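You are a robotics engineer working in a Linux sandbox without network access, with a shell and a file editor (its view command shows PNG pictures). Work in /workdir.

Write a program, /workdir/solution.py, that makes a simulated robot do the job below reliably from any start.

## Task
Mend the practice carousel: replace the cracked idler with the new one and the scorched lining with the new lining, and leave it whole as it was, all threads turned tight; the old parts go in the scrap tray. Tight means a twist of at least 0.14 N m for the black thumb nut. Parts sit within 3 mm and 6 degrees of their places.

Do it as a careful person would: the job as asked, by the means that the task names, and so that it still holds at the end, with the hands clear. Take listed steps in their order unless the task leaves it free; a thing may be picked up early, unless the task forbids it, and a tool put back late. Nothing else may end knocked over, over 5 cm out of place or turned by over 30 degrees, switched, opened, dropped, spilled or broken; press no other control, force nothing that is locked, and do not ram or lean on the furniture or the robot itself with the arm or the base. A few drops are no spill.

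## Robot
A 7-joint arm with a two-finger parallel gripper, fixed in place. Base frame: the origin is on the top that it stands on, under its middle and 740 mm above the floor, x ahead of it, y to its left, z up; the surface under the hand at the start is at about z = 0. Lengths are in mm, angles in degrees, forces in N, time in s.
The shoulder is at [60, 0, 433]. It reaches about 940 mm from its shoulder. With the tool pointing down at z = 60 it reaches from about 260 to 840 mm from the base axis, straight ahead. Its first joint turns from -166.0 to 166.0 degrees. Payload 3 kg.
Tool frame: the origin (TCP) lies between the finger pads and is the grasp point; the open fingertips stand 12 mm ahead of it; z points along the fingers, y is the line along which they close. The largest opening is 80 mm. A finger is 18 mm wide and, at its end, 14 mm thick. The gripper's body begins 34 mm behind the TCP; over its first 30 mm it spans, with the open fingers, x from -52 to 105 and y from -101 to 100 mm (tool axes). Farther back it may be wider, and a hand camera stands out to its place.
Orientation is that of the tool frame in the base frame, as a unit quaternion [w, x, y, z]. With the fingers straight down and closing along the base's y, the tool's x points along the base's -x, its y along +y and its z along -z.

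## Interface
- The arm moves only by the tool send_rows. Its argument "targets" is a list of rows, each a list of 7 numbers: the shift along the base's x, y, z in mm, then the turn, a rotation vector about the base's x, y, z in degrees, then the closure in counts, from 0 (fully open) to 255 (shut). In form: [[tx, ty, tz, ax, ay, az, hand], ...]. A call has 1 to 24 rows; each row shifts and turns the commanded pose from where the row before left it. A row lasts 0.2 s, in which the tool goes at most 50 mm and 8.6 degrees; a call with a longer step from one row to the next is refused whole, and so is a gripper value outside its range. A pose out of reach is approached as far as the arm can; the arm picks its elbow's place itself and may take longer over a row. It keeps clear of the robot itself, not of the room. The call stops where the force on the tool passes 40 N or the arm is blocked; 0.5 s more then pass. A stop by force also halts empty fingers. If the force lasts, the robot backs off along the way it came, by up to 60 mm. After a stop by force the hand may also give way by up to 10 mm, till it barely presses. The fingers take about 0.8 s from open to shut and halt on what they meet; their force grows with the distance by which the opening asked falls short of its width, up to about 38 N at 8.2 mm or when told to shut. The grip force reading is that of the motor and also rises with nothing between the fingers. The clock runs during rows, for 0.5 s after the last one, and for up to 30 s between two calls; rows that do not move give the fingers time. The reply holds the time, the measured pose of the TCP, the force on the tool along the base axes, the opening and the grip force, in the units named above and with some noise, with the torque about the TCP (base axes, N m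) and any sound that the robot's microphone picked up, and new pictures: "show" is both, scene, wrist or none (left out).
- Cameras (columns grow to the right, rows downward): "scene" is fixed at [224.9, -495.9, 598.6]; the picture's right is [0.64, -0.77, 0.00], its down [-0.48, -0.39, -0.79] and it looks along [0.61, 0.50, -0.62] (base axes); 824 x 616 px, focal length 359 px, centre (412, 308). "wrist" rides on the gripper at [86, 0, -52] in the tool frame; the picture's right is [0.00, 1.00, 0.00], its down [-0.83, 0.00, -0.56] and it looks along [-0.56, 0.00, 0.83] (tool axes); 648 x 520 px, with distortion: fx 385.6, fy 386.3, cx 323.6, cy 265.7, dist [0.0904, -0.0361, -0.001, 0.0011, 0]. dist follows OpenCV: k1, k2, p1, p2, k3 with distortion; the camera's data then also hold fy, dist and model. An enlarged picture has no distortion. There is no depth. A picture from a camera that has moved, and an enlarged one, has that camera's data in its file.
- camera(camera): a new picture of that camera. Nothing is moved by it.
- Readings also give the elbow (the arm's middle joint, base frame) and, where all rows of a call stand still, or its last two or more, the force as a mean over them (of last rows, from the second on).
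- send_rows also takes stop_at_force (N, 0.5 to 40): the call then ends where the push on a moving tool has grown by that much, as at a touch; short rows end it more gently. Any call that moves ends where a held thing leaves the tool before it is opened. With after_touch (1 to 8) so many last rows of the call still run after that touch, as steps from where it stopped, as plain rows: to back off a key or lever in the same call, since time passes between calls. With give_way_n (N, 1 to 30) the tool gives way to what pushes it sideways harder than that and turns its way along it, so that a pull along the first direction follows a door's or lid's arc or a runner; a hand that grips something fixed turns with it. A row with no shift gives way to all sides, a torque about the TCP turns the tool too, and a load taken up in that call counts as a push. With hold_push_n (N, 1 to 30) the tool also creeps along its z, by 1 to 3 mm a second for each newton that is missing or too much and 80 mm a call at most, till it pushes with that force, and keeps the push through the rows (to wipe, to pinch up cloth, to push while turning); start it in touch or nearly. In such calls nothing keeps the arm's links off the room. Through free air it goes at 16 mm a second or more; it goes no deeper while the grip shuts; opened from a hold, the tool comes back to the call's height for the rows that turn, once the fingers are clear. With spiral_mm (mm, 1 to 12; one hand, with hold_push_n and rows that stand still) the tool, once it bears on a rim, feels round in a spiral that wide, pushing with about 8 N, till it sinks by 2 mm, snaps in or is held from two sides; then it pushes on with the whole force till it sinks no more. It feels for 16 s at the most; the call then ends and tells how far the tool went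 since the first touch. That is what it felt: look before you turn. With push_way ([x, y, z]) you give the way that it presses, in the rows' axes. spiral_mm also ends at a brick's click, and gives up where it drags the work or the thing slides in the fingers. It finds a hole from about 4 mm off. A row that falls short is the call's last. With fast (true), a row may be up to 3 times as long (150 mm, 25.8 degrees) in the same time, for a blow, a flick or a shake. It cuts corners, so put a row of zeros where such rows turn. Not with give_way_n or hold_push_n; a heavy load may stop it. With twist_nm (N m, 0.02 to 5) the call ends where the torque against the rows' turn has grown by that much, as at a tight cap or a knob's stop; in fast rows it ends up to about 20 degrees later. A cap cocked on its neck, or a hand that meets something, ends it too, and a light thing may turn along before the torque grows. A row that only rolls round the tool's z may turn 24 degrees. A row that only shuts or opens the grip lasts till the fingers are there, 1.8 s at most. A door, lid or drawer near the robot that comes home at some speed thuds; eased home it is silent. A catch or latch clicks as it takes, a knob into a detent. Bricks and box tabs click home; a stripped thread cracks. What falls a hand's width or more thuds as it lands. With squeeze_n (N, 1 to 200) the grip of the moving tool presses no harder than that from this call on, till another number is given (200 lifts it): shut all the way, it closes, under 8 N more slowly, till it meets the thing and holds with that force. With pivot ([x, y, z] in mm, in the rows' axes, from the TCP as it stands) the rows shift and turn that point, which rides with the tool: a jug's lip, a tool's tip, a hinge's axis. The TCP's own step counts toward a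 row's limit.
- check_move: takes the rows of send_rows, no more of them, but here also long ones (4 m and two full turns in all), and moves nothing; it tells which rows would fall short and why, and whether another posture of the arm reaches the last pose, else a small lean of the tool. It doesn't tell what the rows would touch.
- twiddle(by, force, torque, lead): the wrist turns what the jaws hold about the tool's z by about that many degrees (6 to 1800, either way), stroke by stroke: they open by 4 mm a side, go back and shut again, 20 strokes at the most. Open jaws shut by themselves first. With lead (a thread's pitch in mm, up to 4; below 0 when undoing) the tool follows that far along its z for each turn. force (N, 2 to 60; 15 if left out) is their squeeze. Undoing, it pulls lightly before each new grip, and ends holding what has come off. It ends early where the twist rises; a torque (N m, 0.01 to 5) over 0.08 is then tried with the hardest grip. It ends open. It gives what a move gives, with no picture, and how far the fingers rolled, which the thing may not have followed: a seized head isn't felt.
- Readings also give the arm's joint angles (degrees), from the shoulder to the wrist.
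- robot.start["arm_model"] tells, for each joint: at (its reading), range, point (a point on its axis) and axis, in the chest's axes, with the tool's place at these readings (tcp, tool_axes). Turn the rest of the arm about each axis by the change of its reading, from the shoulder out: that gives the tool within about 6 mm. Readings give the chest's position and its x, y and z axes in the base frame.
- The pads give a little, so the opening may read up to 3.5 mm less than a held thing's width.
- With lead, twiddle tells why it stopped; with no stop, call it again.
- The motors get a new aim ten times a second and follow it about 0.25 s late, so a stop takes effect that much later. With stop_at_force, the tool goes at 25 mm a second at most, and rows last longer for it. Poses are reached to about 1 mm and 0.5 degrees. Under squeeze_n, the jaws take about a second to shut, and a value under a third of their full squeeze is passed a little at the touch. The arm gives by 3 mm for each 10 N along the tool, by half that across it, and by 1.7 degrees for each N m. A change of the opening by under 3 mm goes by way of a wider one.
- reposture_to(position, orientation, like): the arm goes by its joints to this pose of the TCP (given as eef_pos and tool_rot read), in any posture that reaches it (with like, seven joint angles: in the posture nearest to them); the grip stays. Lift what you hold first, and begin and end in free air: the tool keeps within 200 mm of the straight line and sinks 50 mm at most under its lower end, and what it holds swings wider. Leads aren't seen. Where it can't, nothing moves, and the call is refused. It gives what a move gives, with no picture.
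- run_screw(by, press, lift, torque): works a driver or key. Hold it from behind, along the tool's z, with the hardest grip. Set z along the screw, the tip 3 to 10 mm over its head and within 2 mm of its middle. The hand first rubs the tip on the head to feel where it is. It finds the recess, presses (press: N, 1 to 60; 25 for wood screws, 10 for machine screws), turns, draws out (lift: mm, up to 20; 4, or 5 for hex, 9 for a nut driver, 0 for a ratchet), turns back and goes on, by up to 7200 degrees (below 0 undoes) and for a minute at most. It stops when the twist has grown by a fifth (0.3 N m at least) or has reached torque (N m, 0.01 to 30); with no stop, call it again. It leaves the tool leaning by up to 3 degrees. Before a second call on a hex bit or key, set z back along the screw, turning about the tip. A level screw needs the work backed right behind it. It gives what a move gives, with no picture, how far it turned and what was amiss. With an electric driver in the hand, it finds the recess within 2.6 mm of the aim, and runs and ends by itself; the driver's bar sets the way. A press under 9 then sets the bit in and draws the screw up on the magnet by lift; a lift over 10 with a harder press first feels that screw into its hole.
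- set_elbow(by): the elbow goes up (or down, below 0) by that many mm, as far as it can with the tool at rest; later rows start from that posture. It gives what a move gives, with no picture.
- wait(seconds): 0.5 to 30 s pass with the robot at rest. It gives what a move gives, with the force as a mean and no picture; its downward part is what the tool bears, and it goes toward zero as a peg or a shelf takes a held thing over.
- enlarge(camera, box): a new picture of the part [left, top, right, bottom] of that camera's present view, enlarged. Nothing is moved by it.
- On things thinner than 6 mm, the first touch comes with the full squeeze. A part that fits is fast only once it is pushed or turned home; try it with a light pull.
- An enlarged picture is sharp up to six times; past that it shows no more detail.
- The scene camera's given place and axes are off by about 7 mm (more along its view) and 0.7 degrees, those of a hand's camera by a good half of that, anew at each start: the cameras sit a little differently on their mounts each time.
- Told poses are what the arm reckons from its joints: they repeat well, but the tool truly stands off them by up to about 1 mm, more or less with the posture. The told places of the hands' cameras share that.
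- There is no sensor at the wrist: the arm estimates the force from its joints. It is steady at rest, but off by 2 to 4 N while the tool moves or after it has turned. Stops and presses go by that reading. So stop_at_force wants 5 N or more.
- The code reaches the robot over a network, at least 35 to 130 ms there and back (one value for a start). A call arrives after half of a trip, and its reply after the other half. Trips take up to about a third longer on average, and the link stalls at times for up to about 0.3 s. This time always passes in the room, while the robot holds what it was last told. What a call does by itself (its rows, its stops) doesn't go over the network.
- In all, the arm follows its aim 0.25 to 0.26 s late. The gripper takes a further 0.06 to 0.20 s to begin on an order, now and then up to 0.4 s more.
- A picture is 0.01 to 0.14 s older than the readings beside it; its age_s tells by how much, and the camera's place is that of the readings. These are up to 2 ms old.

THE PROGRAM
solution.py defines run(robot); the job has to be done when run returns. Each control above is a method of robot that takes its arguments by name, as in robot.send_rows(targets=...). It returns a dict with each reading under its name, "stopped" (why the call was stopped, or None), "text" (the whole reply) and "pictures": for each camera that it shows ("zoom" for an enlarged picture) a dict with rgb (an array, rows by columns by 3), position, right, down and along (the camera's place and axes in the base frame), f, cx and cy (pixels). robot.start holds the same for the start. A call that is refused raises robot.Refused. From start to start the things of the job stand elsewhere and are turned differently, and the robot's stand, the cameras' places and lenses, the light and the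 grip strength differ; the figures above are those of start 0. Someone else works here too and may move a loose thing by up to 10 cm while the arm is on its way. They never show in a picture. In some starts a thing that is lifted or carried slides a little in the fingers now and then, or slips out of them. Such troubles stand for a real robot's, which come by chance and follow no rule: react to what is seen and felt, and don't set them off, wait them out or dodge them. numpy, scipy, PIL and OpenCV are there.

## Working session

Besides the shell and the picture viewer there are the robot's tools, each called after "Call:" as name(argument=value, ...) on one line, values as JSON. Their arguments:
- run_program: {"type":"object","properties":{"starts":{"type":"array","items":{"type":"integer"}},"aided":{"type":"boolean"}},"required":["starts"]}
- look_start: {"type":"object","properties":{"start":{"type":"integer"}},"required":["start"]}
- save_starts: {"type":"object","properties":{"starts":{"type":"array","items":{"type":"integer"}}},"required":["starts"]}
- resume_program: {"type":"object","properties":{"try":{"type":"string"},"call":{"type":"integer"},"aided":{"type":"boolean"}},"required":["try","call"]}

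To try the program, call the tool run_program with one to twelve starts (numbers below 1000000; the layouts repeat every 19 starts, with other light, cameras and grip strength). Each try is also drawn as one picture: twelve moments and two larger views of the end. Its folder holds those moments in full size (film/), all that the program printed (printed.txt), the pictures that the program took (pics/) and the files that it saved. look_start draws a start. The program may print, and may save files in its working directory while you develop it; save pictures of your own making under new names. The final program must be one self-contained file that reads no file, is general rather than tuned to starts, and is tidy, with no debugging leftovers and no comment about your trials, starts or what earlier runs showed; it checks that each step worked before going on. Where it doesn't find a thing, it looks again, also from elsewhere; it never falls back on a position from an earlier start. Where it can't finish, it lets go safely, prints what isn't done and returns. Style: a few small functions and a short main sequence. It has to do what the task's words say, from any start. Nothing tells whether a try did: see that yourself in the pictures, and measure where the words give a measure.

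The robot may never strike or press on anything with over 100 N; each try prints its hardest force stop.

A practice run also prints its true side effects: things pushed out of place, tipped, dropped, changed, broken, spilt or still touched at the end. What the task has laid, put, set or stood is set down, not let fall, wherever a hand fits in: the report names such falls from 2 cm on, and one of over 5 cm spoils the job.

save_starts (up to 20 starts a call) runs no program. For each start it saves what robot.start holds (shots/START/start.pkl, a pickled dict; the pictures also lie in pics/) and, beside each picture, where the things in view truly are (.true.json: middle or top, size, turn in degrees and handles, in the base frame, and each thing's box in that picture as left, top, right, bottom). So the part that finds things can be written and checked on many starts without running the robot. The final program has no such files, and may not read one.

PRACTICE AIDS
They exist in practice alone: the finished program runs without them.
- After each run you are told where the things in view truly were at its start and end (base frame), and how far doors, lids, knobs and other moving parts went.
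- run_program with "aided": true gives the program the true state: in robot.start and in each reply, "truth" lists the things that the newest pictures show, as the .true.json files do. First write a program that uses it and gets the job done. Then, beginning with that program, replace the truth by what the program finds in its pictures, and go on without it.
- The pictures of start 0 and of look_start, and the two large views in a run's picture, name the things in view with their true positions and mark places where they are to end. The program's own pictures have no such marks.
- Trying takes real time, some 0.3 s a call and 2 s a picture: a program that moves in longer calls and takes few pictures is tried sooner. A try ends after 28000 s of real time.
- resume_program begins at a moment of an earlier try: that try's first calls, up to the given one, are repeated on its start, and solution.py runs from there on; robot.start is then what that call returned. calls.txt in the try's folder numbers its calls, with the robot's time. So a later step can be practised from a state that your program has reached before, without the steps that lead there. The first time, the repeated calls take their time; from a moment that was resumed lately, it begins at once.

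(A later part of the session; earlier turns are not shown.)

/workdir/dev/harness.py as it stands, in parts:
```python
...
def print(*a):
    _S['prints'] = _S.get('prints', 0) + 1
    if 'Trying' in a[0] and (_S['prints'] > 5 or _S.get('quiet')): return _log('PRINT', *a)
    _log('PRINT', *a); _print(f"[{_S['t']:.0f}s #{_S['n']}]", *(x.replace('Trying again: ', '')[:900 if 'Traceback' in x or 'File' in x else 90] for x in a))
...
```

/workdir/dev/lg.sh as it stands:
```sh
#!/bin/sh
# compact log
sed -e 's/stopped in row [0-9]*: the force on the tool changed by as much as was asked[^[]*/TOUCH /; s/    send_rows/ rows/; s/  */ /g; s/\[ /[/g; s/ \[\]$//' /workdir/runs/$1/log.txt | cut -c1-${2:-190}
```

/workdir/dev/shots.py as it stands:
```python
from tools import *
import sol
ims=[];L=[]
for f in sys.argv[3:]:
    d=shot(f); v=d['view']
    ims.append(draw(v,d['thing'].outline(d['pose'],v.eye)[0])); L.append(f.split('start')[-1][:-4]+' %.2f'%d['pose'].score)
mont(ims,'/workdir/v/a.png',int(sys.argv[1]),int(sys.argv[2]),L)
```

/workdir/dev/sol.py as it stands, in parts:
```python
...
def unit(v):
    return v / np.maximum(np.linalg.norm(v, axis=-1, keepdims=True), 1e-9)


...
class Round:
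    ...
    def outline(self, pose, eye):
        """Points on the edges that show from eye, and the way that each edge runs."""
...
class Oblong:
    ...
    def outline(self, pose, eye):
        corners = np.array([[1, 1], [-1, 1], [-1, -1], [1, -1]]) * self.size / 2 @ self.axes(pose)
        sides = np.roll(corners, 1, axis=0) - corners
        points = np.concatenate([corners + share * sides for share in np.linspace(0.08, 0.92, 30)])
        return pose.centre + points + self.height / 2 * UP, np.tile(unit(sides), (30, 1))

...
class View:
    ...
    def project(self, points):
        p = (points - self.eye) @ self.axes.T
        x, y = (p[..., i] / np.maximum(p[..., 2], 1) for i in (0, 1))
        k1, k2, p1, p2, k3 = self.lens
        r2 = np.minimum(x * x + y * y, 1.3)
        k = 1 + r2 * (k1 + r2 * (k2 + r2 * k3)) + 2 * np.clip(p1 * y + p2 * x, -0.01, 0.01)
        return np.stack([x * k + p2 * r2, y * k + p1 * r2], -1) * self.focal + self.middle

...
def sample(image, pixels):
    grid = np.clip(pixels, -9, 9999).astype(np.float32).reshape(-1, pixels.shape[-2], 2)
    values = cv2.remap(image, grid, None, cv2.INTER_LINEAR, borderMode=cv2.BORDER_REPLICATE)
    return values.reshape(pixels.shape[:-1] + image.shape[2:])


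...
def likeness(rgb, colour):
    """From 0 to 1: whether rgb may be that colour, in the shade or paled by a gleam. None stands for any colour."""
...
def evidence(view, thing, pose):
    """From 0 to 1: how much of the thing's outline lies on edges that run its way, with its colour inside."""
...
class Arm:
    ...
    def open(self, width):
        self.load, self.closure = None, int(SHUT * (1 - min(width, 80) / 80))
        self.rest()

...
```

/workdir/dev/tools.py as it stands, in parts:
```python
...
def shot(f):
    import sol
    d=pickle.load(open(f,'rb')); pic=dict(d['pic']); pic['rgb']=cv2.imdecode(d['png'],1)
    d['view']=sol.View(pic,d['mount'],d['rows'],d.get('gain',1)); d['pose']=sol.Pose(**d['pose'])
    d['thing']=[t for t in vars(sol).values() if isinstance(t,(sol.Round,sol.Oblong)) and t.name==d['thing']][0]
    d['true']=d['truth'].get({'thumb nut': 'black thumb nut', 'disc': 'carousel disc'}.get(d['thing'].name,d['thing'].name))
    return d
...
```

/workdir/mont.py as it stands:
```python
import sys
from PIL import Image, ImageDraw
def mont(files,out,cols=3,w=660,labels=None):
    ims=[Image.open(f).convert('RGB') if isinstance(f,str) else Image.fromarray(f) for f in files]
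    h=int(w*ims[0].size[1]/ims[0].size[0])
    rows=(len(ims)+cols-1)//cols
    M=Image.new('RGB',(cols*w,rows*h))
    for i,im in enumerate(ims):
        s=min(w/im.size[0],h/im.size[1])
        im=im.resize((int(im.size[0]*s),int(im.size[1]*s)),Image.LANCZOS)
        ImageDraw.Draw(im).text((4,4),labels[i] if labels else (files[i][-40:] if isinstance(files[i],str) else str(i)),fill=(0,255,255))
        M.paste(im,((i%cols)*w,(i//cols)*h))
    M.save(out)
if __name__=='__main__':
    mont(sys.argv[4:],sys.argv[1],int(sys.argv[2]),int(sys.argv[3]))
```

```bash
cd /workdir/dev; ./lg.sh 029_start43 220 | sed -n '13,45p;170,285p'
```

```text
 354.8 #103 INJECT thumb nut
 360.6 #104 rows [467.9 196.7 159.8] w 0.0 F [0.1, -3.0, -0.1] ['heard: thud']
 360.6 #104 PRINT Trying again: the thumb nut slipped out of the fingers.
 362.9 #108 inspect thumb nut [467.9 196.7 8.0] -> [487.2 193.9 29.7] tilt 62.6 sc 0.14 | err [84.2 90.9 21.7] ttilt 180 3.6s
 367.3 #110 cands thumb nut ['[402.0 103.5 5.7] tilt 179.0 sc 0.79 | err [-1.0 0.5 -2.3] ttilt 180', '[433.1 190.1 74.9] tilt 59.8 sc 0.43 | err [30.1 87.1 66.9] ttilt 180', '[420.6 248.8 18.5] tilt 110.6 sc 0.37 | err [
 381.6 #114 inspect thumb nut [402.0 103.5 5.7] -> [402.3 104.3 7.5] tilt 179.3 sc 0.74 | err [-0.7 1.3 -0.5] ttilt 180 3.1s
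 381.6 #114 FOOL thumb nut [399.1 119.5 7.5]
 381.6 #114 roomiest thumb nut [399.1 119.5 7.5] 94 30 96.2 0.1s
 398.3 #122 rows [398.9 124.7 15.5] w 35.0 F [-0.8, 0.9, 1.6] TOUCH
 399.0 #123 straddle thumb nut [399.3 124.9 -2.8] tilt 176.2 sc 0.15 | err [-3.7 21.9 -10.8] ttilt 180 tcp [399.0 124.8 16.2]
 402.1 #126 PRINT Trying again: the fingers didn't close round the thumb nut.
 406.9 #131 inspect thumb nut [399.3 124.9 -2.8] -> [402.5 104.0 7.4] tilt 179.4 sc 0.71 | err [-0.5 1.0 -0.6] ttilt 180 3.0s
 412.8 #134 inspect disc [500.0 280.8 86.0] -> [500.1 281.4 85.7] tilt 0.4 sc 0.90 | err [0.1 0.4 -0.3] ttilt 0 0.7s
 425.1 #141 straddle disc [500.1 281.3 86.1] tilt 0.0 sc 0.85 | err [0.1 0.3 0.1] ttilt 0 tcp [500.2 280.6 94.6]
 427.4 #143 grip disc [500.1 280.2 94.6] 39.8 40.2 [27.0 35.0 4.0 129.0 -8.0 17.0 36.0]
 430.1 #144 roomiest disc [552.0 60.8 13.0] 7 0 1.1 0.5s
 431.6 #145 INJECT disc
 433.9 #146 PRINT Trying again: the disc slipped out of the fingers.
 438.0 #149 inspect disc [513.0 225.6 13.0] -> [513.7 224.3 16.8] tilt 1.9 sc 0.10 | err [13.7 -55.7 -69.2] ttilt 0 0.6s
 439.4 #151 cands disc ['[499.6 283.2 81.3] tilt 5.8 sc 0.50 | err [-0.4 3.2 -4.7] ttilt 0'] 1.6s
 443.4 #155 inspect disc [499.6 283.2 81.3] -> [499.9 281.0 85.7] tilt 0.4 sc 0.89 | err [-0.1 1.0 -0.3] ttilt 0 0.7s
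 461.9 #170 straddle disc [500.0 281.0 86.2] tilt 0.0 sc 0.83 | err [0.0 1.0 0.2] ttilt 0 tcp [500.1 280.8 95.0]
 464.2 #172 grip disc [499.9 280.3 94.9] 39.8 40.5 [27.0 34.0 4.0 129.0 -8.0 16.0 36.0]
 466.9 #173 roomiest disc [552.0 44.8 13.0] 5 0 1.2 0.4s
 479.0 #177 rows [552.1 43.5 21.9] w 39.8 F [1.8, 0.3, -3.9] TOUCH
 480.5 #178 PARK disc [552.1 43.6 21.8] hold [0.1 0.2 8.8]
 486.3 #182 inspect disc [552.0 44.8 13.0] -> [551.4 45.5 12.5] tilt 0.4 sc 0.92 | err [-0.6 1.5 -0.5] ttilt 0 0.7s
 486.3 #182 FOOL disc [574.7 46.3 12.5]
 490.3 #186 inspect scorched lining [500.0 280.8 69.0] -> [499.9 281.4 68.0] tilt 0.2 sc 0.75 | err [-0.1 1.4 -1.0] ttilt 0 2.1s
 511.0 #202 straddle scorched lining [500.2 281.2 68.8] tilt 0.0 sc 0.70 | err [0.2 1.2 -0.2] ttilt 0 tcp [500.7 281.6 78.5]
 513.4 #204 grip scorched lining [500.6 280.4 78.7] 53.0 40.3 [30.0 37.0 2.0 128.0 -5.0 15.0 34.0]
 520.8 #210 inspect scrap tray [769.5 364.3 15.0] -> [765.7 361.8 15.0] tilt 0.0 sc 0.74 | err [-4.3 1.8 0.0] ttilt 0 0.6s
 520.8 #210 FOOL scrap tray [751.8 288.7 15.0]
1339.5 #722 cands thumb nut ['[417.8 257.3 19.8] tilt 51.5 sc 0.36 | err [-128.2 182.3 7.8] ttilt 53', '[574.7 -154.3 10.0] tilt 90.4 sc 0.29 | err [28.7 -229.3 -2.0] ttilt 53'] 22.1s
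1366.7 #726 inspect thumb nut [417.8 257.3 19.8] -> [387.3 274.9 15.5] tilt 141.6 sc 0.33 | err [-158.7 199.9 3.5] ttilt 53 3.7s
1375.5 #731 inspect thumb nut [574.7 -154.3 10.0] -> [559.2 -167.5 5.8] tilt 109.5 sc 0.32 | err [13.2 -242.5 -6.2] ttilt 53 3.3s
1399.5 #745 cands thumb nut ['[382.4 293.9 21.6] tilt 143.7 sc 0.51 | err [-163.6 218.9 9.6] ttilt 53', '[15.3 687.9 44.1] tilt 114.1 sc 0.41 | err [-530.7 612.9 32.1] ttilt 53'] 18.2s
1424.2 #750 inspect thumb nut [382.4 293.9 21.6] -> [384.7 275.4 21.5] tilt 162.4 sc 0.39 | err [-161.3 200.4 9.5] ttilt 53 2.2s
1432.1 #755 inspect thumb nut [15.3 687.9 44.1] -> [4.9 703.9 58.8] tilt 84.8 sc 0.46 | err [-541.1 628.9 46.8] ttilt 53 2.9s
1459.4 #770 cands thumb nut ['[39.8 -206.1 7.4] tilt 9.7 sc 0.33 | err [-506.2 -281.1 -4.6] ttilt 53'] 20.9s
1484.9 #774 inspect thumb nut [39.8 -206.1 7.4] -> [41.4 -188.0 23.1] tilt 63.5 sc 0.38 | err [-504.6 -263.0 11.1] ttilt 53 3.7s
1493.5 #775 PRINT Trying again: it found no way there; nothing moved.
1502.3 #781 inspect thumb nut [536.0 76.8 8.0] -> [545.9 76.0 11.8] tilt 53.4 sc 0.40 | err [-0.1 1.0 -0.2] ttilt 53 2.4s
1505.6 #783 cands thumb nut ['[545.9 76.8 10.2] tilt 52.8 sc 0.56 | err [-0.1 1.8 -1.8] ttilt 53', '[583.4 198.6 12.4] tilt 136.1 sc 0.51 | err [37.4 123.6 0.4] ttilt 53', '[510.1 196.3 13.0] tilt 133.3 sc 0.29 | err [-3
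1521.5 #788 inspect thumb nut [545.9 76.8 10.2] -> [546.0 76.3 11.4] tilt 53.5 sc 0.37 | err [0.0 1.3 -0.6] ttilt 53 2.7s
1541.5 #800 cands thumb nut ['[418.6 202.0 44.0] tilt 115.0 sc 0.49 | err [-127.4 127.0 32.0] ttilt 53', '[524.8 213.9 3.3] tilt 68.7 sc 0.23 | err [-21.2 138.9 -8.7] ttilt 53'] 18.1s
1563.8 #805 inspect thumb nut [418.6 202.0 44.0] -> [417.6 200.9 50.3] tilt 115.4 sc 0.38 | err [-128.4 125.9 38.3] ttilt 53 3.5s
1570.4 #810 inspect thumb nut [524.8 213.9 3.3] -> [513.3 210.0 35.5] tilt 120.2 sc 0.35 | err [-32.7 135.0 23.5] ttilt 53 2.8s
1593.9 #825 cands thumb nut ['[400.1 201.0 9.2] tilt 69.9 sc 0.38 | err [-145.9 126.0 -2.8] ttilt 53', '[609.9 460.9 48.8] tilt 106.5 sc 0.33 | err [63.9 385.9 36.8] ttilt 53', '[594.2 329.1 11.5] tilt 96.3 sc 0.32 | err
1617.2 #829 inspect thumb nut [400.1 201.0 9.2] -> [407.2 219.9 10.2] tilt 115.2 sc 0.40 | err [-138.8 144.9 -1.8] ttilt 53 3.5s
1625.2 #834 inspect thumb nut [609.9 460.9 48.8] -> [629.7 467.0 39.5] tilt 113.9 sc 0.36 | err [83.7 392.0 27.5] ttilt 53 3.4s
1631.0 #838 inspect thumb nut [594.2 329.1 11.5] -> [580.5 324.6 7.6] tilt 24.8 sc 0.19 | err [34.5 249.6 -4.4] ttilt 53 3.3s
1654.4 #852 cands thumb nut ['[455.3 192.9 79.3] tilt 129.5 sc 0.34 | err [-90.7 117.9 67.3] ttilt 53', '[575.9 -154.7 10.7] tilt 90.6 sc 0.30 | err [29.9 -229.7 -1.3] ttilt 53', '[426.9 246.5 27.3] tilt 51.2 sc 0.28 | e
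1676.8 #856 inspect thumb nut [455.3 192.9 79.3] -> [434.0 184.7 84.1] tilt 63.3 sc 0.00 | err [-112.0 109.7 72.1] ttilt 53 3.4s
1684.2 #860 inspect thumb nut [575.9 -154.7 10.7] -> [559.9 -169.7 11.4] tilt 110.0 sc 0.39 | err [13.9 -244.7 -0.6] ttilt 53 2.8s
1691.4 #864 inspect thumb nut [426.9 246.5 27.3] -> [410.6 229.6 24.8] tilt 35.3 sc 0.20 | err [-135.4 154.6 12.8] ttilt 53 3.5s
1715.1 #878 cands thumb nut ['[385.4 287.7 8.9] tilt 115.5 sc 0.54 | err [-160.6 212.7 -3.1] ttilt 53', '[3.7 694.5 29.1] tilt 114.6 sc 0.36 | err [-542.3 619.5 17.1] ttilt 53'] 20.7s
1742.3 #883 inspect thumb nut [385.4 287.7 8.9] -> [385.0 267.2 43.4] tilt 79.8 sc 0.43 | err [-161.0 192.2 31.4] ttilt 53 3.8s
1751.2 #887 inspect thumb nut [3.7 694.5 29.1] -> [-4.5 706.9 42.4] tilt 87.7 sc 0.24 | err [-550.5 631.9 30.4] ttilt 53 3.6s
1776.9 #901 cands thumb nut ['[-17.5 -234.3 7.6] tilt 89.5 sc 0.32 | err [-563.5 -309.3 -4.4] ttilt 53', '[42.4 -203.9 9.0] tilt 125.0 sc 0.29 | err [-503.6 -278.9 -3.0] ttilt 53'] 23.3s
1805.8 #906 inspect thumb nut [-17.5 -234.3 7.6] -> [-7.9 -220.4 18.2] tilt 48.5 sc 0.18 | err [-553.9 -295.4 6.2] ttilt 53 3.6s
1812.1 #911 inspect thumb nut [42.4 -203.9 9.0] -> [23.5 -186.6 20.2] tilt 63.4 sc 0.37 | err [-522.5 -261.6 8.2] ttilt 53 3.4s
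1828.8 #918 inspect thumb nut [385.0 267.2 43.4] -> [389.4 262.8 32.9] tilt 163.4 sc 0.39 | err [-156.6 187.8 20.9] ttilt 53 3.7s
1828.8 #918 roomiest thumb nut [389.4 262.8 32.9] 9 0 138.3 0.1s
1839.5 #924 PRINT Trying again: the thumb nut is no longer where it was.
1845.2 #929 inspect thumb nut [389.4 262.8 32.9] -> [391.3 273.6 18.4] tilt 32.6 sc 0.46 | err [-154.7 198.6 6.4] ttilt 53 3.6s
1849.7 #931 cands thumb nut ['[406.5 311.4 26.5] tilt 86.6 sc 0.30 | err [-139.5 236.4 14.5] ttilt 53', '[409.3 205.1 79.5] tilt 69.5 sc 0.25 | err [-136.7 130.1 67.5] ttilt 53'] 13.4s
1866.0 #936 inspect thumb nut [406.5 311.4 26.5] -> [420.1 322.1 33.1] tilt 73.3 sc 0.23 | err [-125.9 247.1 21.1] ttilt 53 3.3s
1885.4 #948 cands thumb nut ['[386.9 284.9 -7.9] tilt 100.4 sc 0.57 | err [-159.1 209.9 -19.9] ttilt 53', '[544.7 77.6 12.3] tilt 7.5 sc 0.49 | err [-1.3 2.6 0.3] ttilt 53', '[406.6 347.6 18.3] tilt 74.5 sc 0.29 | err [-
1909.8 #952 inspect thumb nut [386.9 284.9 -7.9] -> [390.8 278.0 12.6] tilt 38.9 sc 0.43 | err [-155.2 203.0 0.6] ttilt 53 2.9s
1917.4 #956 inspect thumb nut [544.7 77.6 12.3] -> [546.1 77.6 11.3] tilt 53.7 sc 0.34 | err [0.1 2.6 -0.7] ttilt 53 2.5s
1940.6 #971 cands thumb nut ['[402.6 202.7 15.3] tilt 71.4 sc 0.42 | err [-143.4 127.7 3.3] ttilt 53', '[675.4 475.8 25.4] tilt 121.9 sc 0.37 | err [129.4 400.8 13.4] ttilt 53', '[595.2 325.8 15.3] tilt 96.7 sc 0.36 | er
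1963.6 #976 inspect thumb nut [402.6 202.7 15.3] -> [406.9 220.3 8.2] tilt 65.8 sc 0.33 | err [-139.1 145.3 -3.8] ttilt 53 3.1s
1971.2 #981 inspect thumb nut [675.4 475.8 25.4] -> [685.6 479.9 19.9] tilt 108.2 sc 0.28 | err [139.6 404.9 7.9] ttilt 53 3.3s
1978.1 #985 inspect thumb nut [595.2 325.8 15.3] -> [579.3 316.8 26.7] tilt 107.4 sc 0.22 | err [33.3 241.8 14.7] ttilt 53 3.1s
2001.4 #999 cands thumb nut ['[388.6 282.1 4.5] tilt 146.6 sc 0.52 | err [-157.4 207.1 -7.5] ttilt 53', '[-2.2 698.9 21.1] tilt 62.5 sc 0.40 | err [-548.2 623.9 9.1] ttilt 53'] 19.5s
2027.2 #1004 inspect thumb nut [388.6 282.1 4.5] -> [385.4 278.5 11.9] tilt 90.5 sc 0.40 | err [-160.6 203.5 -0.1] ttilt 53 3.6s
2036.1 #1008 inspect thumb nut [-2.2 698.9 21.1] -> [20.4 709.5 14.3] tilt 91.6 sc 0.37 | err [-525.6 634.5 2.3] ttilt 53 3.0s
2061.0 #1023 cands thumb nut ['[423.8 246.6 28.2] tilt 51.7 sc 0.35 | err [-122.2 171.6 16.2] ttilt 53', '[571.8 -155.3 11.3] tilt 88.8 sc 0.33 | err [25.8 -230.3 -0.7] ttilt 53', '[446.4 191.4 78.3] tilt 116.7 sc 0.31 |
2087.5 #1028 inspect thumb nut [423.8 246.6 28.2] -> [401.0 257.4 37.1] tilt 8.0 sc 0.32 | err [-145.0 182.4 25.1] ttilt 53 3.2s
2095.1 #1032 inspect thumb nut [571.8 -155.3 11.3] -> [578.1 -174.2 10.7] tilt 70.2 sc 0.38 | err [32.1 -249.2 -1.3] ttilt 53 2.9s
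2102.0 #1036 inspect thumb nut [446.4 191.4 78.3] -> [429.2 189.4 77.6] tilt 65.3 sc 0.42 | err [-116.8 114.4 65.6] ttilt 53 3.4s
2127.3 #1050 cands thumb nut ['[-12.1 -232.0 9.1] tilt 68.7 sc 0.25 | err [-558.1 -307.0 -2.9] ttilt 53'] 19.1s
2152.1 #1055 inspect thumb nut [-12.1 -232.0 9.1] -> [-24.8 -221.9 10.2] tilt 40.1 sc 0.13 | err [-570.8 -296.9 -1.8] ttilt 53 3.2s
2169.8 #1061 inspect thumb nut [391.3 273.6 18.4] -> [390.4 275.1 7.0] tilt 112.5 sc 0.55 | err [-155.6 200.1 -5.0] ttilt 53 3.5s
2169.8 #1061 roomiest thumb nut [390.4 275.1 7.0] 155 30 176.9 0.1s
2184.9 #1068 rows [382.3 281.1 48.1] w 35.0 F [-0.3, -1.0, 2.6] TOUCH
2184.9 #1068 PRINT Trying again: the arm didn't get to [391.0 278.0 37.0]: TOUCH 
2190.8 #1073 inspect thumb nut [390.9 278.1 -0.5] -> [388.9 275.6 17.0] tilt 24.0 sc 0.45 | err [-157.1 200.6 5.0] ttilt 53 3.2s
2190.8 #1073 roomiest thumb nut [388.9 275.6 17.0] -25 30 88.9 0.1s
2203.4 #1079 PRINT Trying again: the thumb nut is no longer where it was.
2210.6 #1084 inspect thumb nut [388.9 275.6 17.0] -> [390.1 275.0 8.9] tilt 117.0 sc 0.38 | err [-155.9 200.0 -3.1] ttilt 53 3.5s
2210.6 #1084 roomiest thumb nut [390.1 275.0 8.9] 155 30 264.3 0.1s
2225.6 #1091 rows [383.4 280.4 49.1] w 35.0 F [0.3, 0.7, 1.7] TOUCH
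2225.6 #1091 PRINT Trying again: the arm didn't get to [391.0 278.0 39.0]: TOUCH 
2232.2 #1097 inspect thumb nut [390.9 278.3 1.2] -> [389.1 275.6 16.5] tilt 22.1 sc 0.46 | err [-156.9 200.6 4.5] ttilt 53 3.2s
2232.2 #1097 roomiest thumb nut [389.1 275.6 16.5] -25 30 82.4 0.1s
2244.9 #1103 PRINT Trying again: the thumb nut is no longer where it was.
2252.7 #1109 inspect thumb nut [389.1 275.6 16.5] -> [390.5 275.3 5.9] tilt 69.0 sc 0.47 | err [-155.5 200.3 -6.1] ttilt 53 2.8s
2252.7 #1109 roomiest thumb nut [390.5 275.3 5.9] 160 30 183.5 0.1s
2267.3 #1116 rows [382.2 282.3 46.7] w 35.0 F [-0.2, 0.1, 0.5] TOUCH
2267.3 #1116 PRINT Trying again: the arm didn't get to [391.0 277.0 37.0]: TOUCH 
2273.2 #1121 inspect thumb nut [391.2 277.2 1.1] -> [389.3 275.0 17.6] tilt 24.0 sc 0.46 | err [-156.7 200.0 5.6] ttilt 53 3.3s
2273.2 #1121 roomiest thumb nut [389.3 275.0 17.6] -25 30 88.9 0.1s
2286.0 #1127 PRINT Trying again: the thumb nut is no longer where it was.
2293.8 #1133 inspect thumb nut [389.3 275.0 17.6] -> [391.2 265.1 35.3] tilt 112.8 sc 0.48 | err [-154.8 190.1 23.3] ttilt 53 2.9s
2297.6 #1135 cands thumb nut ['[415.8 361.1 28.7] tilt 42.3 sc 0.54 | err [-130.2 286.1 16.7] ttilt 53', '[389.9 277.5 12.7] tilt 153.5 sc 0.45 | err [-156.1 202.5 0.7] ttilt 53', '[403.2 211.2 39.8] tilt 84.1 sc 0.30 | 
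2311.4 #1139 inspect thumb nut [415.8 361.1 28.7] -> [419.3 360.2 26.3] tilt 110.2 sc 0.34 | err [-126.7 285.2 14.3] ttilt 53 2.4s
2329.8 #1152 cands thumb nut ['[391.1 282.4 3.6] tilt 41.4 sc 0.57 | err [-154.9 207.4 -8.4] ttilt 53', '[420.1 345.6 79.2] tilt 56.3 sc 0.31 | err [-125.9 270.6 67.2] ttilt 53'] 18.8s
2353.3 #1156 inspect thumb nut [391.1 282.4 3.6] -> [385.4 274.9 21.4] tilt 90.4 sc 0.38 | err [-160.6 199.9 9.4] ttilt 53 3.7s
2353.3 #1156 roomiest thumb nut [385.4 274.9 21.4] 0 0 49.1 0.1s
2364.6 #1162 PRINT Trying again: the thumb nut is no longer where it was.
2371.4 #1168 inspect thumb nut [385.4 274.9 21.4] -> [389.3 262.6 39.3] tilt 69.5 sc 0.37 | err [-156.7 187.6 27.3] ttilt 53 3.6s
2375.9 #1170 cands thumb nut ['[389.5 279.1 1.2] tilt 113.2 sc 0.53 | err [-156.5 204.1 -10.8] ttilt 53', '[417.2 351.2 35.7] tilt 89.3 sc 0.38 | err [-128.8 276.2 23.7] ttilt 53', '[427.8 258.0 24.8] tilt 63.8 sc 0.29 |
2391.8 #1174 inspect thumb nut [389.5 279.1 1.2] -> [387.3 277.2 14.1] tilt 19.1 sc 0.47 | err [-158.7 202.2 2.1] ttilt 53 3.5s
2391.8 #1174 roomiest thumb nut [387.3 277.2 14.1] 155 30 73.6 0.1s
2408.3 #1183 rows [378.4 281.4 45.5] w 35.0 F [-0.6, 2.3, 0.1] TOUCH
2408.3 #1183 PRINT Trying again: the arm didn't get to [387.0 282.0 38.0]: TOUCH 
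2415.7 #1190 inspect thumb nut [387.1 281.6 4.2] -> [385.2 274.5 22.1] tilt 90.0 sc 0.46 | err [-160.8 199.5 10.1] ttilt 53 3.3s
2419.8 #1192 cands thumb nut ['[412.6 343.5 46.0] tilt 43.7 sc 0.55 | err [-133.4 268.5 34.0] ttilt 53', '[411.4 220.1 5.1] tilt 82.6 sc 0.30 | err [-134.6 145.1 -6.9] ttilt 53'] 15.7s
2437.8 #1196 inspect thumb nut [412.6 343.5 46.0] -> [427.7 346.0 56.2] tilt 62.1 sc 0.37 | err [-118.3 271.0 44.2] ttilt 53 3.6s
2463.8 #1213 cands thumb nut ['[392.6 283.1 -1.7] tilt 41.0 sc 0.54 | err [-153.4 208.1 -13.7] ttilt 53', '[421.9 346.2 90.9] tilt 55.4 sc 0.32 | err [-124.1 271.2 78.9] ttilt 53'] 18.4s
2487.1 #1217 inspect thumb nut [392.6 283.1 -1.7] -> [385.8 275.9 18.4] tilt 90.6 sc 0.39 | err [-160.2 200.9 6.4] ttilt 53 2.8s
2492.3 #1221 inspect thumb nut [421.9 346.2 90.9] -> [403.7 340.0 81.3] tilt 115.7 sc 0.40 | err [-142.3 265.0 69.3] ttilt 53 3.2s
2514.8 #1235 cands thumb nut ['[400.3 200.2 9.4] tilt 71.4 sc 0.42 | err [-145.7 125.2 -2.6] ttilt 53', '[675.3 475.1 26.4] tilt 121.6 sc 0.35 | err [129.3 400.1 14.4] ttilt 53', '[610.8 477.4 28.2] tilt 109.1 sc 0.35 | 
2535.3 #1240 inspect thumb nut [400.3 200.2 9.4] -> [407.6 219.9 9.2] tilt 65.1 sc 0.32 | err [-138.4 144.9 -2.8] ttilt 53 2.8s
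2542.6 #1245 inspect thumb nut [675.3 475.1 26.4] -> [681.7 475.2 23.1] tilt 71.8 sc 0.21 | err [135.7 400.2 11.1] ttilt 53 3.4s
2548.6 #1250 inspect thumb nut [610.8 477.4 28.2] -> [612.7 476.4 32.1] tilt 59.4 sc 0.21 | err [66.7 401.4 20.1] ttilt 53 2.5s
2571.8 #1266 cands thumb nut ['[387.2 284.8 9.0] tilt 147.1 sc 0.53 | err [-158.8 209.8 -3.0] ttilt 53', '[-0.6 696.7 25.7] tilt 115.4 sc 0.38 | err [-546.6 621.7 13.7] ttilt 53'] 17.1s
2594.5 #1270 inspect thumb nut [387.2 284.8 9.0] -> [385.1 274.4 23.2] tilt 91.2 sc 0.44 | err [-160.9 199.4 11.2] ttilt 53 4.2s
2604.6 #1275 inspect thumb nut [-0.6 696.7 25.7] -> [10.8 709.2 19.2] tilt 92.0 sc 0.34 | err [-535.2 634.2 7.2] ttilt 53 2.9s
2628.8 #1289 cands thumb nut ['[435.0 224.5 47.8] tilt 51.6 sc 0.34 | err [-111.0 149.5 35.8] ttilt 53', '[570.7 -155.4 12.0] tilt 88.6 sc 0.32 | err [24.7 -230.4 0.0] ttilt 53', '[407.3 264.1 14.9] tilt 48.0 sc 0.32 | e
2651.9 #1294 inspect thumb nut [435.0 224.5 47.8] -> [414.1 207.1 46.2] tilt 67.2 sc 0.37 | err [-131.9 132.1 34.2] ttilt 53 2.7s
2659.6 #1299 inspect thumb nut [570.7 -155.4 12.0] -> [580.2 -177.3 6.8] tilt 44.9 sc 0.17 | err [34.2 -252.3 -5.2] ttilt 53 3.6s
2667.8 #1303 inspect thumb nut [407.3 264.1 14.9] -> [392.1 268.9 29.9] tilt 93.7 sc 0.49 | err [-153.9 193.9 17.9] ttilt 53 2.9s
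2692.0 #1318 cands thumb nut ['[-12.9 -230.6 6.9] tilt 89.1 sc 0.25 | err [-558.9 -305.6 -5.1] ttilt 53', '[43.4 -199.7 10.3] tilt 93.2 sc 0.25 | err [-502.6 -274.7 -1.7] ttilt 53'] 21.8s
2718.8 #1322 inspect thumb nut [-12.9 -230.6 6.9] -> [-4.5 -221.3 13.5] tilt 11.0 sc 0.19 | err [-550.5 -296.3 1.5] ttilt 53 3.1s
2724.8 #1327 inspect thumb nut [43.4 -199.7 10.3] -> [56.9 -190.6 28.5] tilt 63.5 sc 0.38 | err [-489.1 -265.6 16.5] ttilt 53 3.1s
2741.2 #1333 inspect thumb nut [392.1 268.9 29.9] -> [392.2 274.1 19.7] tilt 37.9 sc 0.46 | err [-153.8 199.1 7.7] ttilt 53 2.9s
2741.2 #1333 roomiest thumb nut [392.2 274.1 19.7] -20 30 105.8 0.1s
2753.3 #1339 PRINT Trying again: the thumb nut is no longer where it was.
2760.6 #1344 inspect thumb nut [392.2 274.1 19.7] -> [390.1 277.7 0.7] tilt 67.6 sc 0.47 | err [-155.9 202.7 -11.3] ttilt 53 3.0s
2760.6 #1344 roomiest thumb nut [390.1 277.7 0.7] 160 30 183.1 0.1s
2772.8 #1350 PRINT Trying again: the thumb nut is no longer where it was.
2779.2 #1355 inspect thumb nut [390.1 277.7 0.7] -> [389.1 275.8 15.7] tilt 21.4 sc 0.44 | err [-156.9 200.8 3.7] ttilt 53 2.4s
2779.2 #1355 roomiest thumb nut [389.1 275.8 15.7] -25 30 78.6 0.1s
2790.9 #1361 PRINT Trying again: the thumb nut is no longer where it was.
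2790.9 #1361 PRINT Stopped, as it failed too often. Not done: fit and tighten the thumb nut.
```

```bash
cd /workdir/dev; python3 shots.py 3 500 ../runs/029_start42/d034* ../runs/029_start42/d036* ../runs/029_start42/d038*
```

```text
(no output)
```

View /workdir/v/a.png

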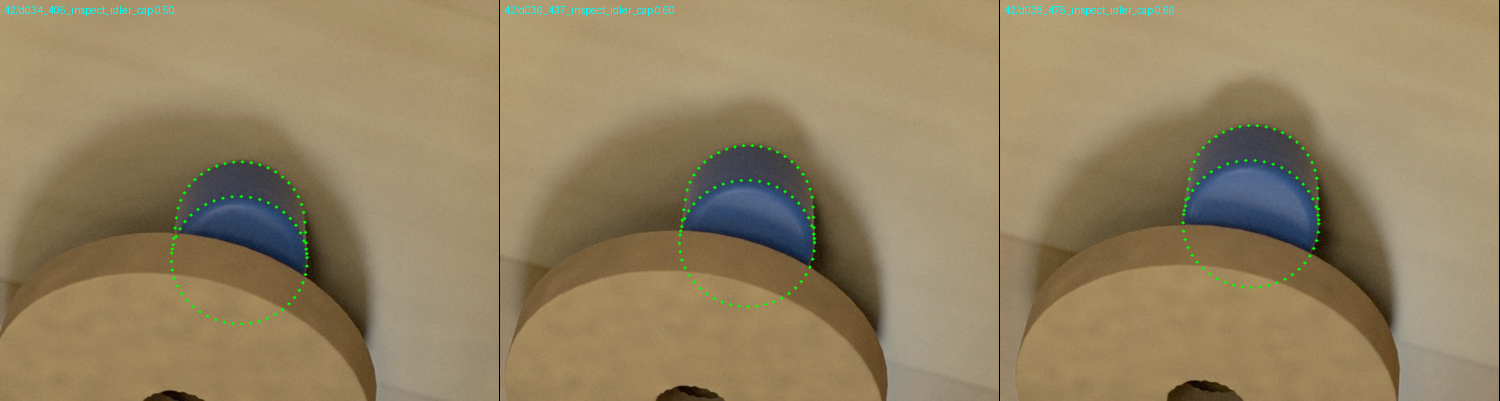

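```bash
cd /workdir/dev; ./lg.sh 029_start43 220 | sed -n '148,170p'; cd ../runs/029_start43; ls *_781_* *_788_* *_956_* *_1061_* *_1073_* *_887_*; cd /workdir/dev; python3 shots.py 3 500 ../runs/029_start43/*_781_* ../runs/029_start43/*_788_* ../runs/029_start43/*_956_* ../runs/029_start43/*_1061_* ../runs/029_start43/*_1073_* ../runs/029_start43/*_755_*
```

```text
1111.6 #599 held disc was [0.2 0.1 8.8] now [0.2 1.0 8.4] seen [-0.5 1.0 8.9] [500.7 281.8 138.5] tilt 0.0 sc 0.81 | err [-0.3 0.8 0.5] ttilt 0
1126.3 #611 rows [499.9 280.0 95.6] w 39.8 F [0.2, 0.9, -1.0] TOUCH
1127.7 #612 MOUNT disc [499.8 280.0 95.6] hold [0.2 1.0 8.4]
1133.4 #616 inspect disc [500.0 280.8 86.0] -> [500.0 281.0 85.8] tilt 0.3 sc 0.90 | err [0.0 1.0 -0.2] ttilt 0 0.6s
1137.5 #621 inspect thumb nut [402.5 104.0 7.4] -> [402.4 104.4 6.9] tilt 179.1 sc 0.76 | err [-0.6 1.4 -1.1] ttilt 180 2.2s
1137.5 #621 roomiest thumb nut [402.4 104.4 6.9] 92 30 96.3 0.1s
1159.8 #638 straddle thumb nut [402.2 104.3 7.4] tilt 179.0 sc 0.70 | err [-0.8 1.3 -0.6] ttilt 180 tcp [402.2 105.0 16.4]
1161.7 #640 grip thumb nut [402.2 105.1 16.4] 23.0 40.0 [-42.0 56.0 32.0 150.0 -12.0 -10.0 -100.0]
1163.2 #641 roomiest thumb nut [536.0 76.8 8.0] 9 50 0.2 0.0s
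1178.0 #645 rows [544.7 78.0 16.4] w 23.0 F [0.8, -0.5, 0.3] TOUCH
1179.0 #646 PARK thumb nut [544.7 78.0 16.5] hold [5.1 0.0 7.5]
1179.0 #646 MOUNT thumb nut [544.7 78.0 16.5] hold [5.1 0.0 7.5]
1186.8 #652 inspect thumb nut [536.0 76.8 8.0] -> [546.2 75.2 11.3] tilt 53.8 sc 0.38 | err [0.2 0.2 -0.7] ttilt 53 2.6s
1190.3 #654 cands thumb nut ['[546.3 76.4 8.5] tilt 53.6 sc 0.62 | err [0.3 1.4 -3.5] ttilt 53', '[584.8 198.9 11.0] tilt 133.3 sc 0.45 | err [38.8 123.9 -1.0] ttilt 53', '[527.4 182.7 26.2] tilt 131.2 sc 0.28 | err [-18
1205.2 #658 inspect thumb nut [546.3 76.4 8.5] -> [546.2 75.4 11.3] tilt 53.6 sc 0.36 | err [0.2 0.4 -0.7] ttilt 53 2.5s
1225.0 #670 cands thumb nut ['[337.8 -149.4 15.8] tilt 127.0 sc 0.47 | err [-208.2 -224.4 3.8] ttilt 53', '[415.4 256.6 14.2] tilt 64.3 sc 0.39 | err [-130.6 181.6 2.2] ttilt 53', '[448.5 194.4 76.4] tilt 59.7 sc 0.26 | 
1248.1 #675 inspect thumb nut [337.8 -149.4 15.8] -> [327.0 -172.8 13.7] tilt 72.8 sc 0.36 | err [-219.0 -247.8 1.7] ttilt 53 3.5s
1255.8 #679 inspect thumb nut [415.4 256.6 14.2] -> [390.2 273.8 17.1] tilt 27.0 sc 0.45 | err [-155.8 198.8 5.1] ttilt 53 2.4s
1278.6 #694 cands thumb nut ['[402.1 201.8 14.0] tilt 71.1 sc 0.42 | err [-143.9 126.8 2.0] ttilt 53', '[613.0 461.4 42.4] tilt 66.7 sc 0.32 | err [67.0 386.4 30.4] ttilt 53', '[668.4 461.8 50.7] tilt 103.3 sc 0.31 | err
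1300.6 #698 inspect thumb nut [402.1 201.8 14.0] -> [406.9 220.0 7.9] tilt 114.9 sc 0.40 | err [-139.1 145.0 -4.1] ttilt 53 4.0s
1309.1 #703 inspect thumb nut [613.0 461.4 42.4] -> [607.4 471.8 42.8] tilt 63.9 sc 0.25 | err [61.4 396.8 30.8] ttilt 53 4.0s
1315.6 #708 inspect thumb nut [668.4 461.8 50.7] -> [678.8 460.8 39.6] tilt 70.1 sc 0.34 | err [132.8 385.8 27.6] ttilt 53 3.9s
1339.5 #722 cands thumb nut ['[417.8 257.3 19.8] tilt 51.5 sc 0.36 | err [-128.2 182.3 7.8] ttilt 53', '[574.7 -154.3 10.0] tilt 90.4 sc 0.29 | err [28.7 -229.3 -2.0] ttilt 53'] 22.1s
d071_781_inspect_thumb_nut.pkl
d072_788_inspect_thumb_nut.pkl
d082_887_inspect_thumb_nut.pkl
d089_956_inspect_thumb_nut.pkl
d099_1061_inspect_thumb_nut.pkl
d100_1073_inspect_thumb_nut.pkl
```

View /workdir/v/a.png

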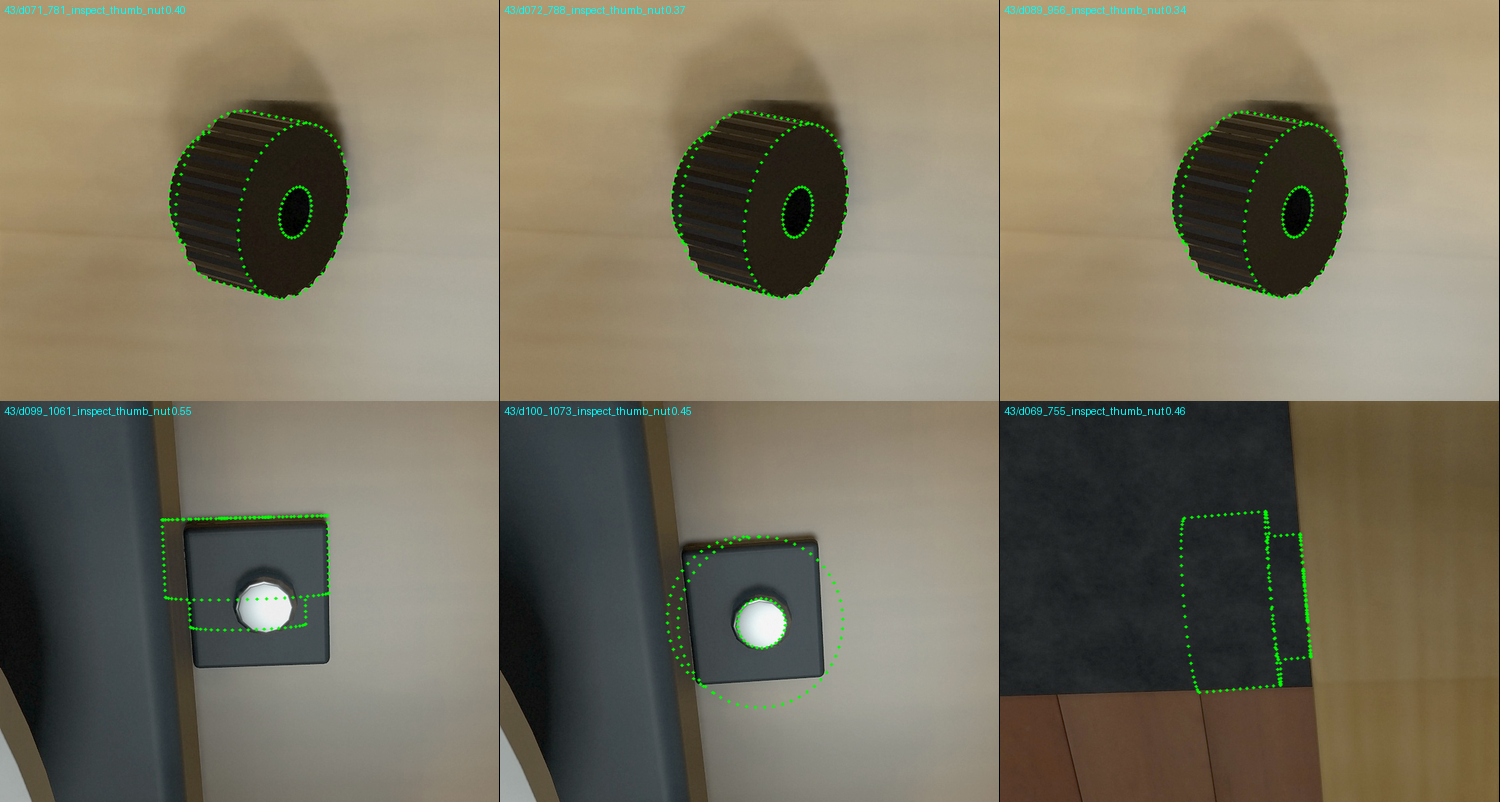

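```bash
cd /workdir/dev; cat tools.py; cat t30.py | head -60; ls ../runs/*/*inspect*.pkl | wc -l; df -h /workdir | tail -1
```

```text
import json, numpy as np, cv2, sys, pickle, time, glob
sys.path.insert(0,'/workdir')
from PIL import Image
from mont import mont
np.set_printoptions(suppress=True,precision=2,linewidth=200)
def load(path):
    path=path.replace('.png','')
    d=json.load(open(path+'.json'))
    d={k:(np.array(v) if isinstance(v,list) else v) for k,v in d.items()}
    d['rgb']=np.array(Image.open(path+'.png').convert('RGB'))
    return d
def draw(view,pts,im=None,col=(0,255,0),gamma=0.7):
    if im is None: im=(255*(view.picture['rgb']/255.)**gamma).astype(np.uint8).copy()
    for u,v in view.project(pts):
        if abs(u)<5000 and abs(v)<5000: cv2.circle(im,(int(round(u*16)),int(round(v*16))),24,col,-1,cv2.LINE_AA,4)
    return im
def shot(f):
    import sol
    d=pickle.load(open(f,'rb')); pic=dict(d['pic']); pic['rgb']=cv2.imdecode(d['png'],1)
    d['view']=sol.View(pic,d['mount'],d['rows'],d.get('gain',1)); d['pose']=sol.Pose(**d['pose'])
    d['thing']=[t for t in vars(sol).values() if isinstance(t,(sol.Round,sol.Oblong)) and t.name==d['thing']][0]
    d['true']=d['truth'].get({'thumb nut': 'black thumb nut', 'disc': 'carousel disc'}.get(d['thing'].name,d['thing'].name))
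    return d
def looks(run):
    import sol
    out=[]
    with open(f'/workdir/runs/{run}/looks.bin','rb') as f:
        while True:
            try: d=pickle.load(f)
            except Exception: return out
            out.append(d)
def asview(d,mount=None,gain=None):
    import sol
    pic=dict(d['pic']); pic['rgb']=cv2.imdecode(d['png'],1)
    return sol.View(pic,d['mount'] if mount is None else mount,int(0.7*len(pic['rgb'])) if d['cam']=='wrist' else None,d['gain'] if gain is None else gain)
from tools import *
import importlib,re
from multiprocessing import Pool
M=importlib.import_module(sys.argv[1]); cv2.setNumThreads(1)
NM={'thumb nut': 'black thumb nut', 'disc': 'carousel disc'}
P={t.name:t for t in (M.NUT,M.DISC,M.CAP,M.NEW_IDLER,M.OLD_IDLER,M.NEW_LINING,M.OLD_LINING)}
def one(r):
    L=open(f'../runs/{r}/log.txt').read().split('\n'); D=looks(r); out=[]; done=0
    o,m=pickle.load(open(f'../runs/{r}/margin.bin','rb'))
    for l in L:
        if 'explored' in l: done=1; ne=int(l.split()[1][1:])
        g=re.search(r'#(\d+) cands ([a-z ]+) \[',l)
        if not(done and g) or g.group(2) not in P: continue
        n=int(g.group(1)); part=P[g.group(2)]; i=[k for k,d in enumerate(D) if d['n']==n][0]
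        ds=D[i:i+1] if D[i]['pic']['position'][2]<280 else D[i-3:i+1]
        t=[t for d in ds for t in d['now'] if t['name']==NM.get(part.name,part.name)]
        V=[asview(d) for d in ds]
        if not t or t[-1]['centre'][2]<0: continue
        c=np.array(t[-1]['centre'])
        if not any(v.shows(v.project(c)) for v in V) or len(out)>8: continue
        b=M.Bench(None); b.places=o[None,None]; b.margin=m.astype(np.float32); T=D[i]['truth']; sp=D[i]['spindle']
        b.poses={M.BASE:M.Pose(sp,way=M.heading(-45 if sp[1]<0 else 0)),M.WHEEL:M.Pose(M.at(sp,52)),M.SPINDLE:M.Pose(M.at(sp,56))}
        for th in list(P.values())+[M.TRAY,M.BOARD]:
            x=T.get(NM.get(th.name,th.name))
            if x and th is not part: b.poses[th]=M.Pose(np.array(x['centre']),way=M.heading(x['yaw']))
        t0=time.time(); C=b.candidates(V,part,M.FLOORS)
        rank=next((k for k,p in enumerate(C) if M.apart(p.centre,c)<22),-1)
        out.append((r[9:],n,part.name,t[-1]['tilt'],len(V),rank,round(time.time()-t0)))
    return out
with Pool(2) as Q: O=sum(Q.map(one,[r.split('/')[2] for r in sorted(glob.glob('../runs/02[468]*/looks.bin'))]),[])
print(len(O),np.bincount([o[5]+1 for o in O]),'time',max(o[6] for o in O)); print([o[:6] for o in O if o[5]])
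2219
/dev/vda        252G  6.9G   75G   9% /
```

```bash
cd /workdir/dev; cat > t31.py <<'E'
from tools import *
import sol as M
from multiprocessing import Pool
cv2.setNumThreads(1)
def stand(view, thing, pose):
    hull = cv2.convexHull(np.float32(view.project(thing.outline(pose, view.eye)[0])))[:, 0]
    inner, outer = (M.likeness(M.sample(view.rgb, hull.mean(0) + k * (hull - hull.mean(0))), thing.colour) for k in (0.88, 1.15))
    w = np.linalg.norm(np.roll(hull,1,0)-np.roll(hull,-1,0),axis=1)
    return np.mean(inner > outer + 0.3), np.average(inner > outer + 0.3, weights=w)
def one(f):
    try: d=shot(f)
    except Exception as e: return None
    if not isinstance(d['thing'],M.Round) or not d['true']: return None
    p=d['pose']; c=np.array(d['true']['centre']); ray=M.unit(p.centre-d['view'].eye); e=p.centre-c
    miss=np.linalg.norm(e-ray*(e@ray))
    try: return (f,d['thing'].name,miss,M.evidence(d['view'],d['thing'],p),*stand(d['view'],d['thing'],p),c[2],d['true']['tilt'])
    except Exception: return None
with Pool(2) as Q: O=[o for o in Q.map(one,sorted(glob.glob('../runs/02[2-9]*/*inspect*.pkl'))) if o]
pickle.dump(O,open('/tmp/o31.pkl','wb'))
for n in sorted({o[1] for o in O}):
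    T=[o for o in O if o[1]==n and o[2]<4]; F=[o for o in O if o[1]==n and o[2]>20]
    print(n,len(T),len(F))
    print('  weak true',[(round(o[3],2),round(o[4],2),round(o[5],2),int(o[6]),o[7]) for o in T if o[3]<0.57])
    F.sort(key=lambda o:-o[5]); print('  top false',[(round(float(o[3]),2),round(o[4],2),round(o[5],2)) for o in F[:8]], 'max score', max([o[3] for o in F]+[0]))
E
python3 t31.py | sed 's/np.float[0-9]*//g'
```

```text
cracked idler 144 46
  weak true []
  top false [(0.45, (0.96), (0.96)), (0.39, (0.68), (0.67)), (0.48, (0.57), (0.57)), (0.48, (0.56), (0.55)), (0.46, (0.55), (0.54)), (0.47, (0.48), (0.5)), (0.2, (0.39), (0.43)), (0.23, (0.36), (0.42))] max score 0.5811681264081425
disc 219 14
  weak true [((0.53), (0.72), (0.68), 22, 6)]
  top false [(0.25, (1.0), (1.0)), (0.31, (0.72), (0.72)), (0.21, (0.65), (0.56)), (0.24, (0.62), (0.53)), (-0.02, (0.19), (0.19)), (0.02, (0.17), (0.16)), (0.1, (0.12), (0.11)), (-0.03, (0.12), (0.11))] max score 0.3075667735460202
idler cap 341 58
  weak true [((0.57), (0.96), (0.97), 9, 86), ((0.54), (0.44), (0.44), 9, 88), ((0.49), (0.08), (0.09), 7, 0), ((0.52), (0.1), (0.09), 7, 0)]
  top false [(0.82, (0.96), (0.99)), (0.27, (0.0), (0.0)), (0.33, (0.0), (0.0)), (0.02, (0.0), (0.0)), (0.02, (0.0), (0.0)), (0.35, (0.0), (0.0)), (0.06, (0.0), (0.0)), (0.36, (0.0), (0.0))] max score 0.8226736353209608
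new idler 151 26
  weak true []
  top false [(0.22, (0.45), (0.38)), (0.52, (0.32), (0.32)), (0.33, (0.15), (0.24)), (0.23, (0.23), (0.23)), (0.23, (0.17), (0.17)), (0.19, (0.11), (0.12)), (0.3, (0.0), (0.0)), (-0.03, (0.0), (0.0))] max score 0.5164720989755547
new lining 100 4
  weak true [((0.47), (0.8), (0.8), 40, 0), ((0.43), (0.72), (0.72), 40, 0)]
  top false [(0.36, (0.2), (0.13)), (0.31, (0.1), (0.1)), (0.22, (0.0), (0.0)), (0.15, (0.0), (0.0))] max score 0.3607728209838344
scorched lining 120 23
  weak true [((0.54), (0.72), (0.7), 8, 0), ((0.46), (0.67), (0.64), 8, 0), ((0.22), (0.72), (0.7), 8, 0)]
  top false [(0.38, (0.54), (0.53)), (0.29, (0.37), (0.3)), (0.27, (0.29), (0.29)), (0.3, (0.2), (0.19)), (0.39, (0.15), (0.15)), (0.12, (0.05), (0.05)), (0.4, (0.0), (0.0)), (0.43, (0.0), (0.0))] max score 0.4314319966315229
thumb nut 317 107
  weak true [((0.56), (0.8), (0.79), 114, 0), ((0.55), (0.59), (0.61), 8, 180), ((0.53), (0.68), (0.68), 89, 0), ((0.56), (0.73), (0.75), 108, 0), ((0.54), (0.87), (0.88), 107, 0), ((0.53), (0.28), (0.29), 44, 0), ((0.37), (0.16), (0.16), 12, 53), ((0.36), (0.22), (0.26), 12, 53), ((0.37), (0.12), (0.15), 12, 53), ((0.36), (0.15), (0.19), 12, 53), ((0.35), (0.2), (0.24), 12, 53), ((0.55), (0.76), (0.79), 114, 0)]
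  top false [(0.19, (0.76), (0.71)), (0.24, (0.71), (0.69)), (0.48, (0.67), (0.65)), (0.37, (0.62), (0.61)), (0.38, (0.63), (0.57)), (0.2, (0.54), (0.56)), (0.42, (0.58), (0.55)), (0.39, (0.62), (0.55))] max score 0.5444934855057634
```

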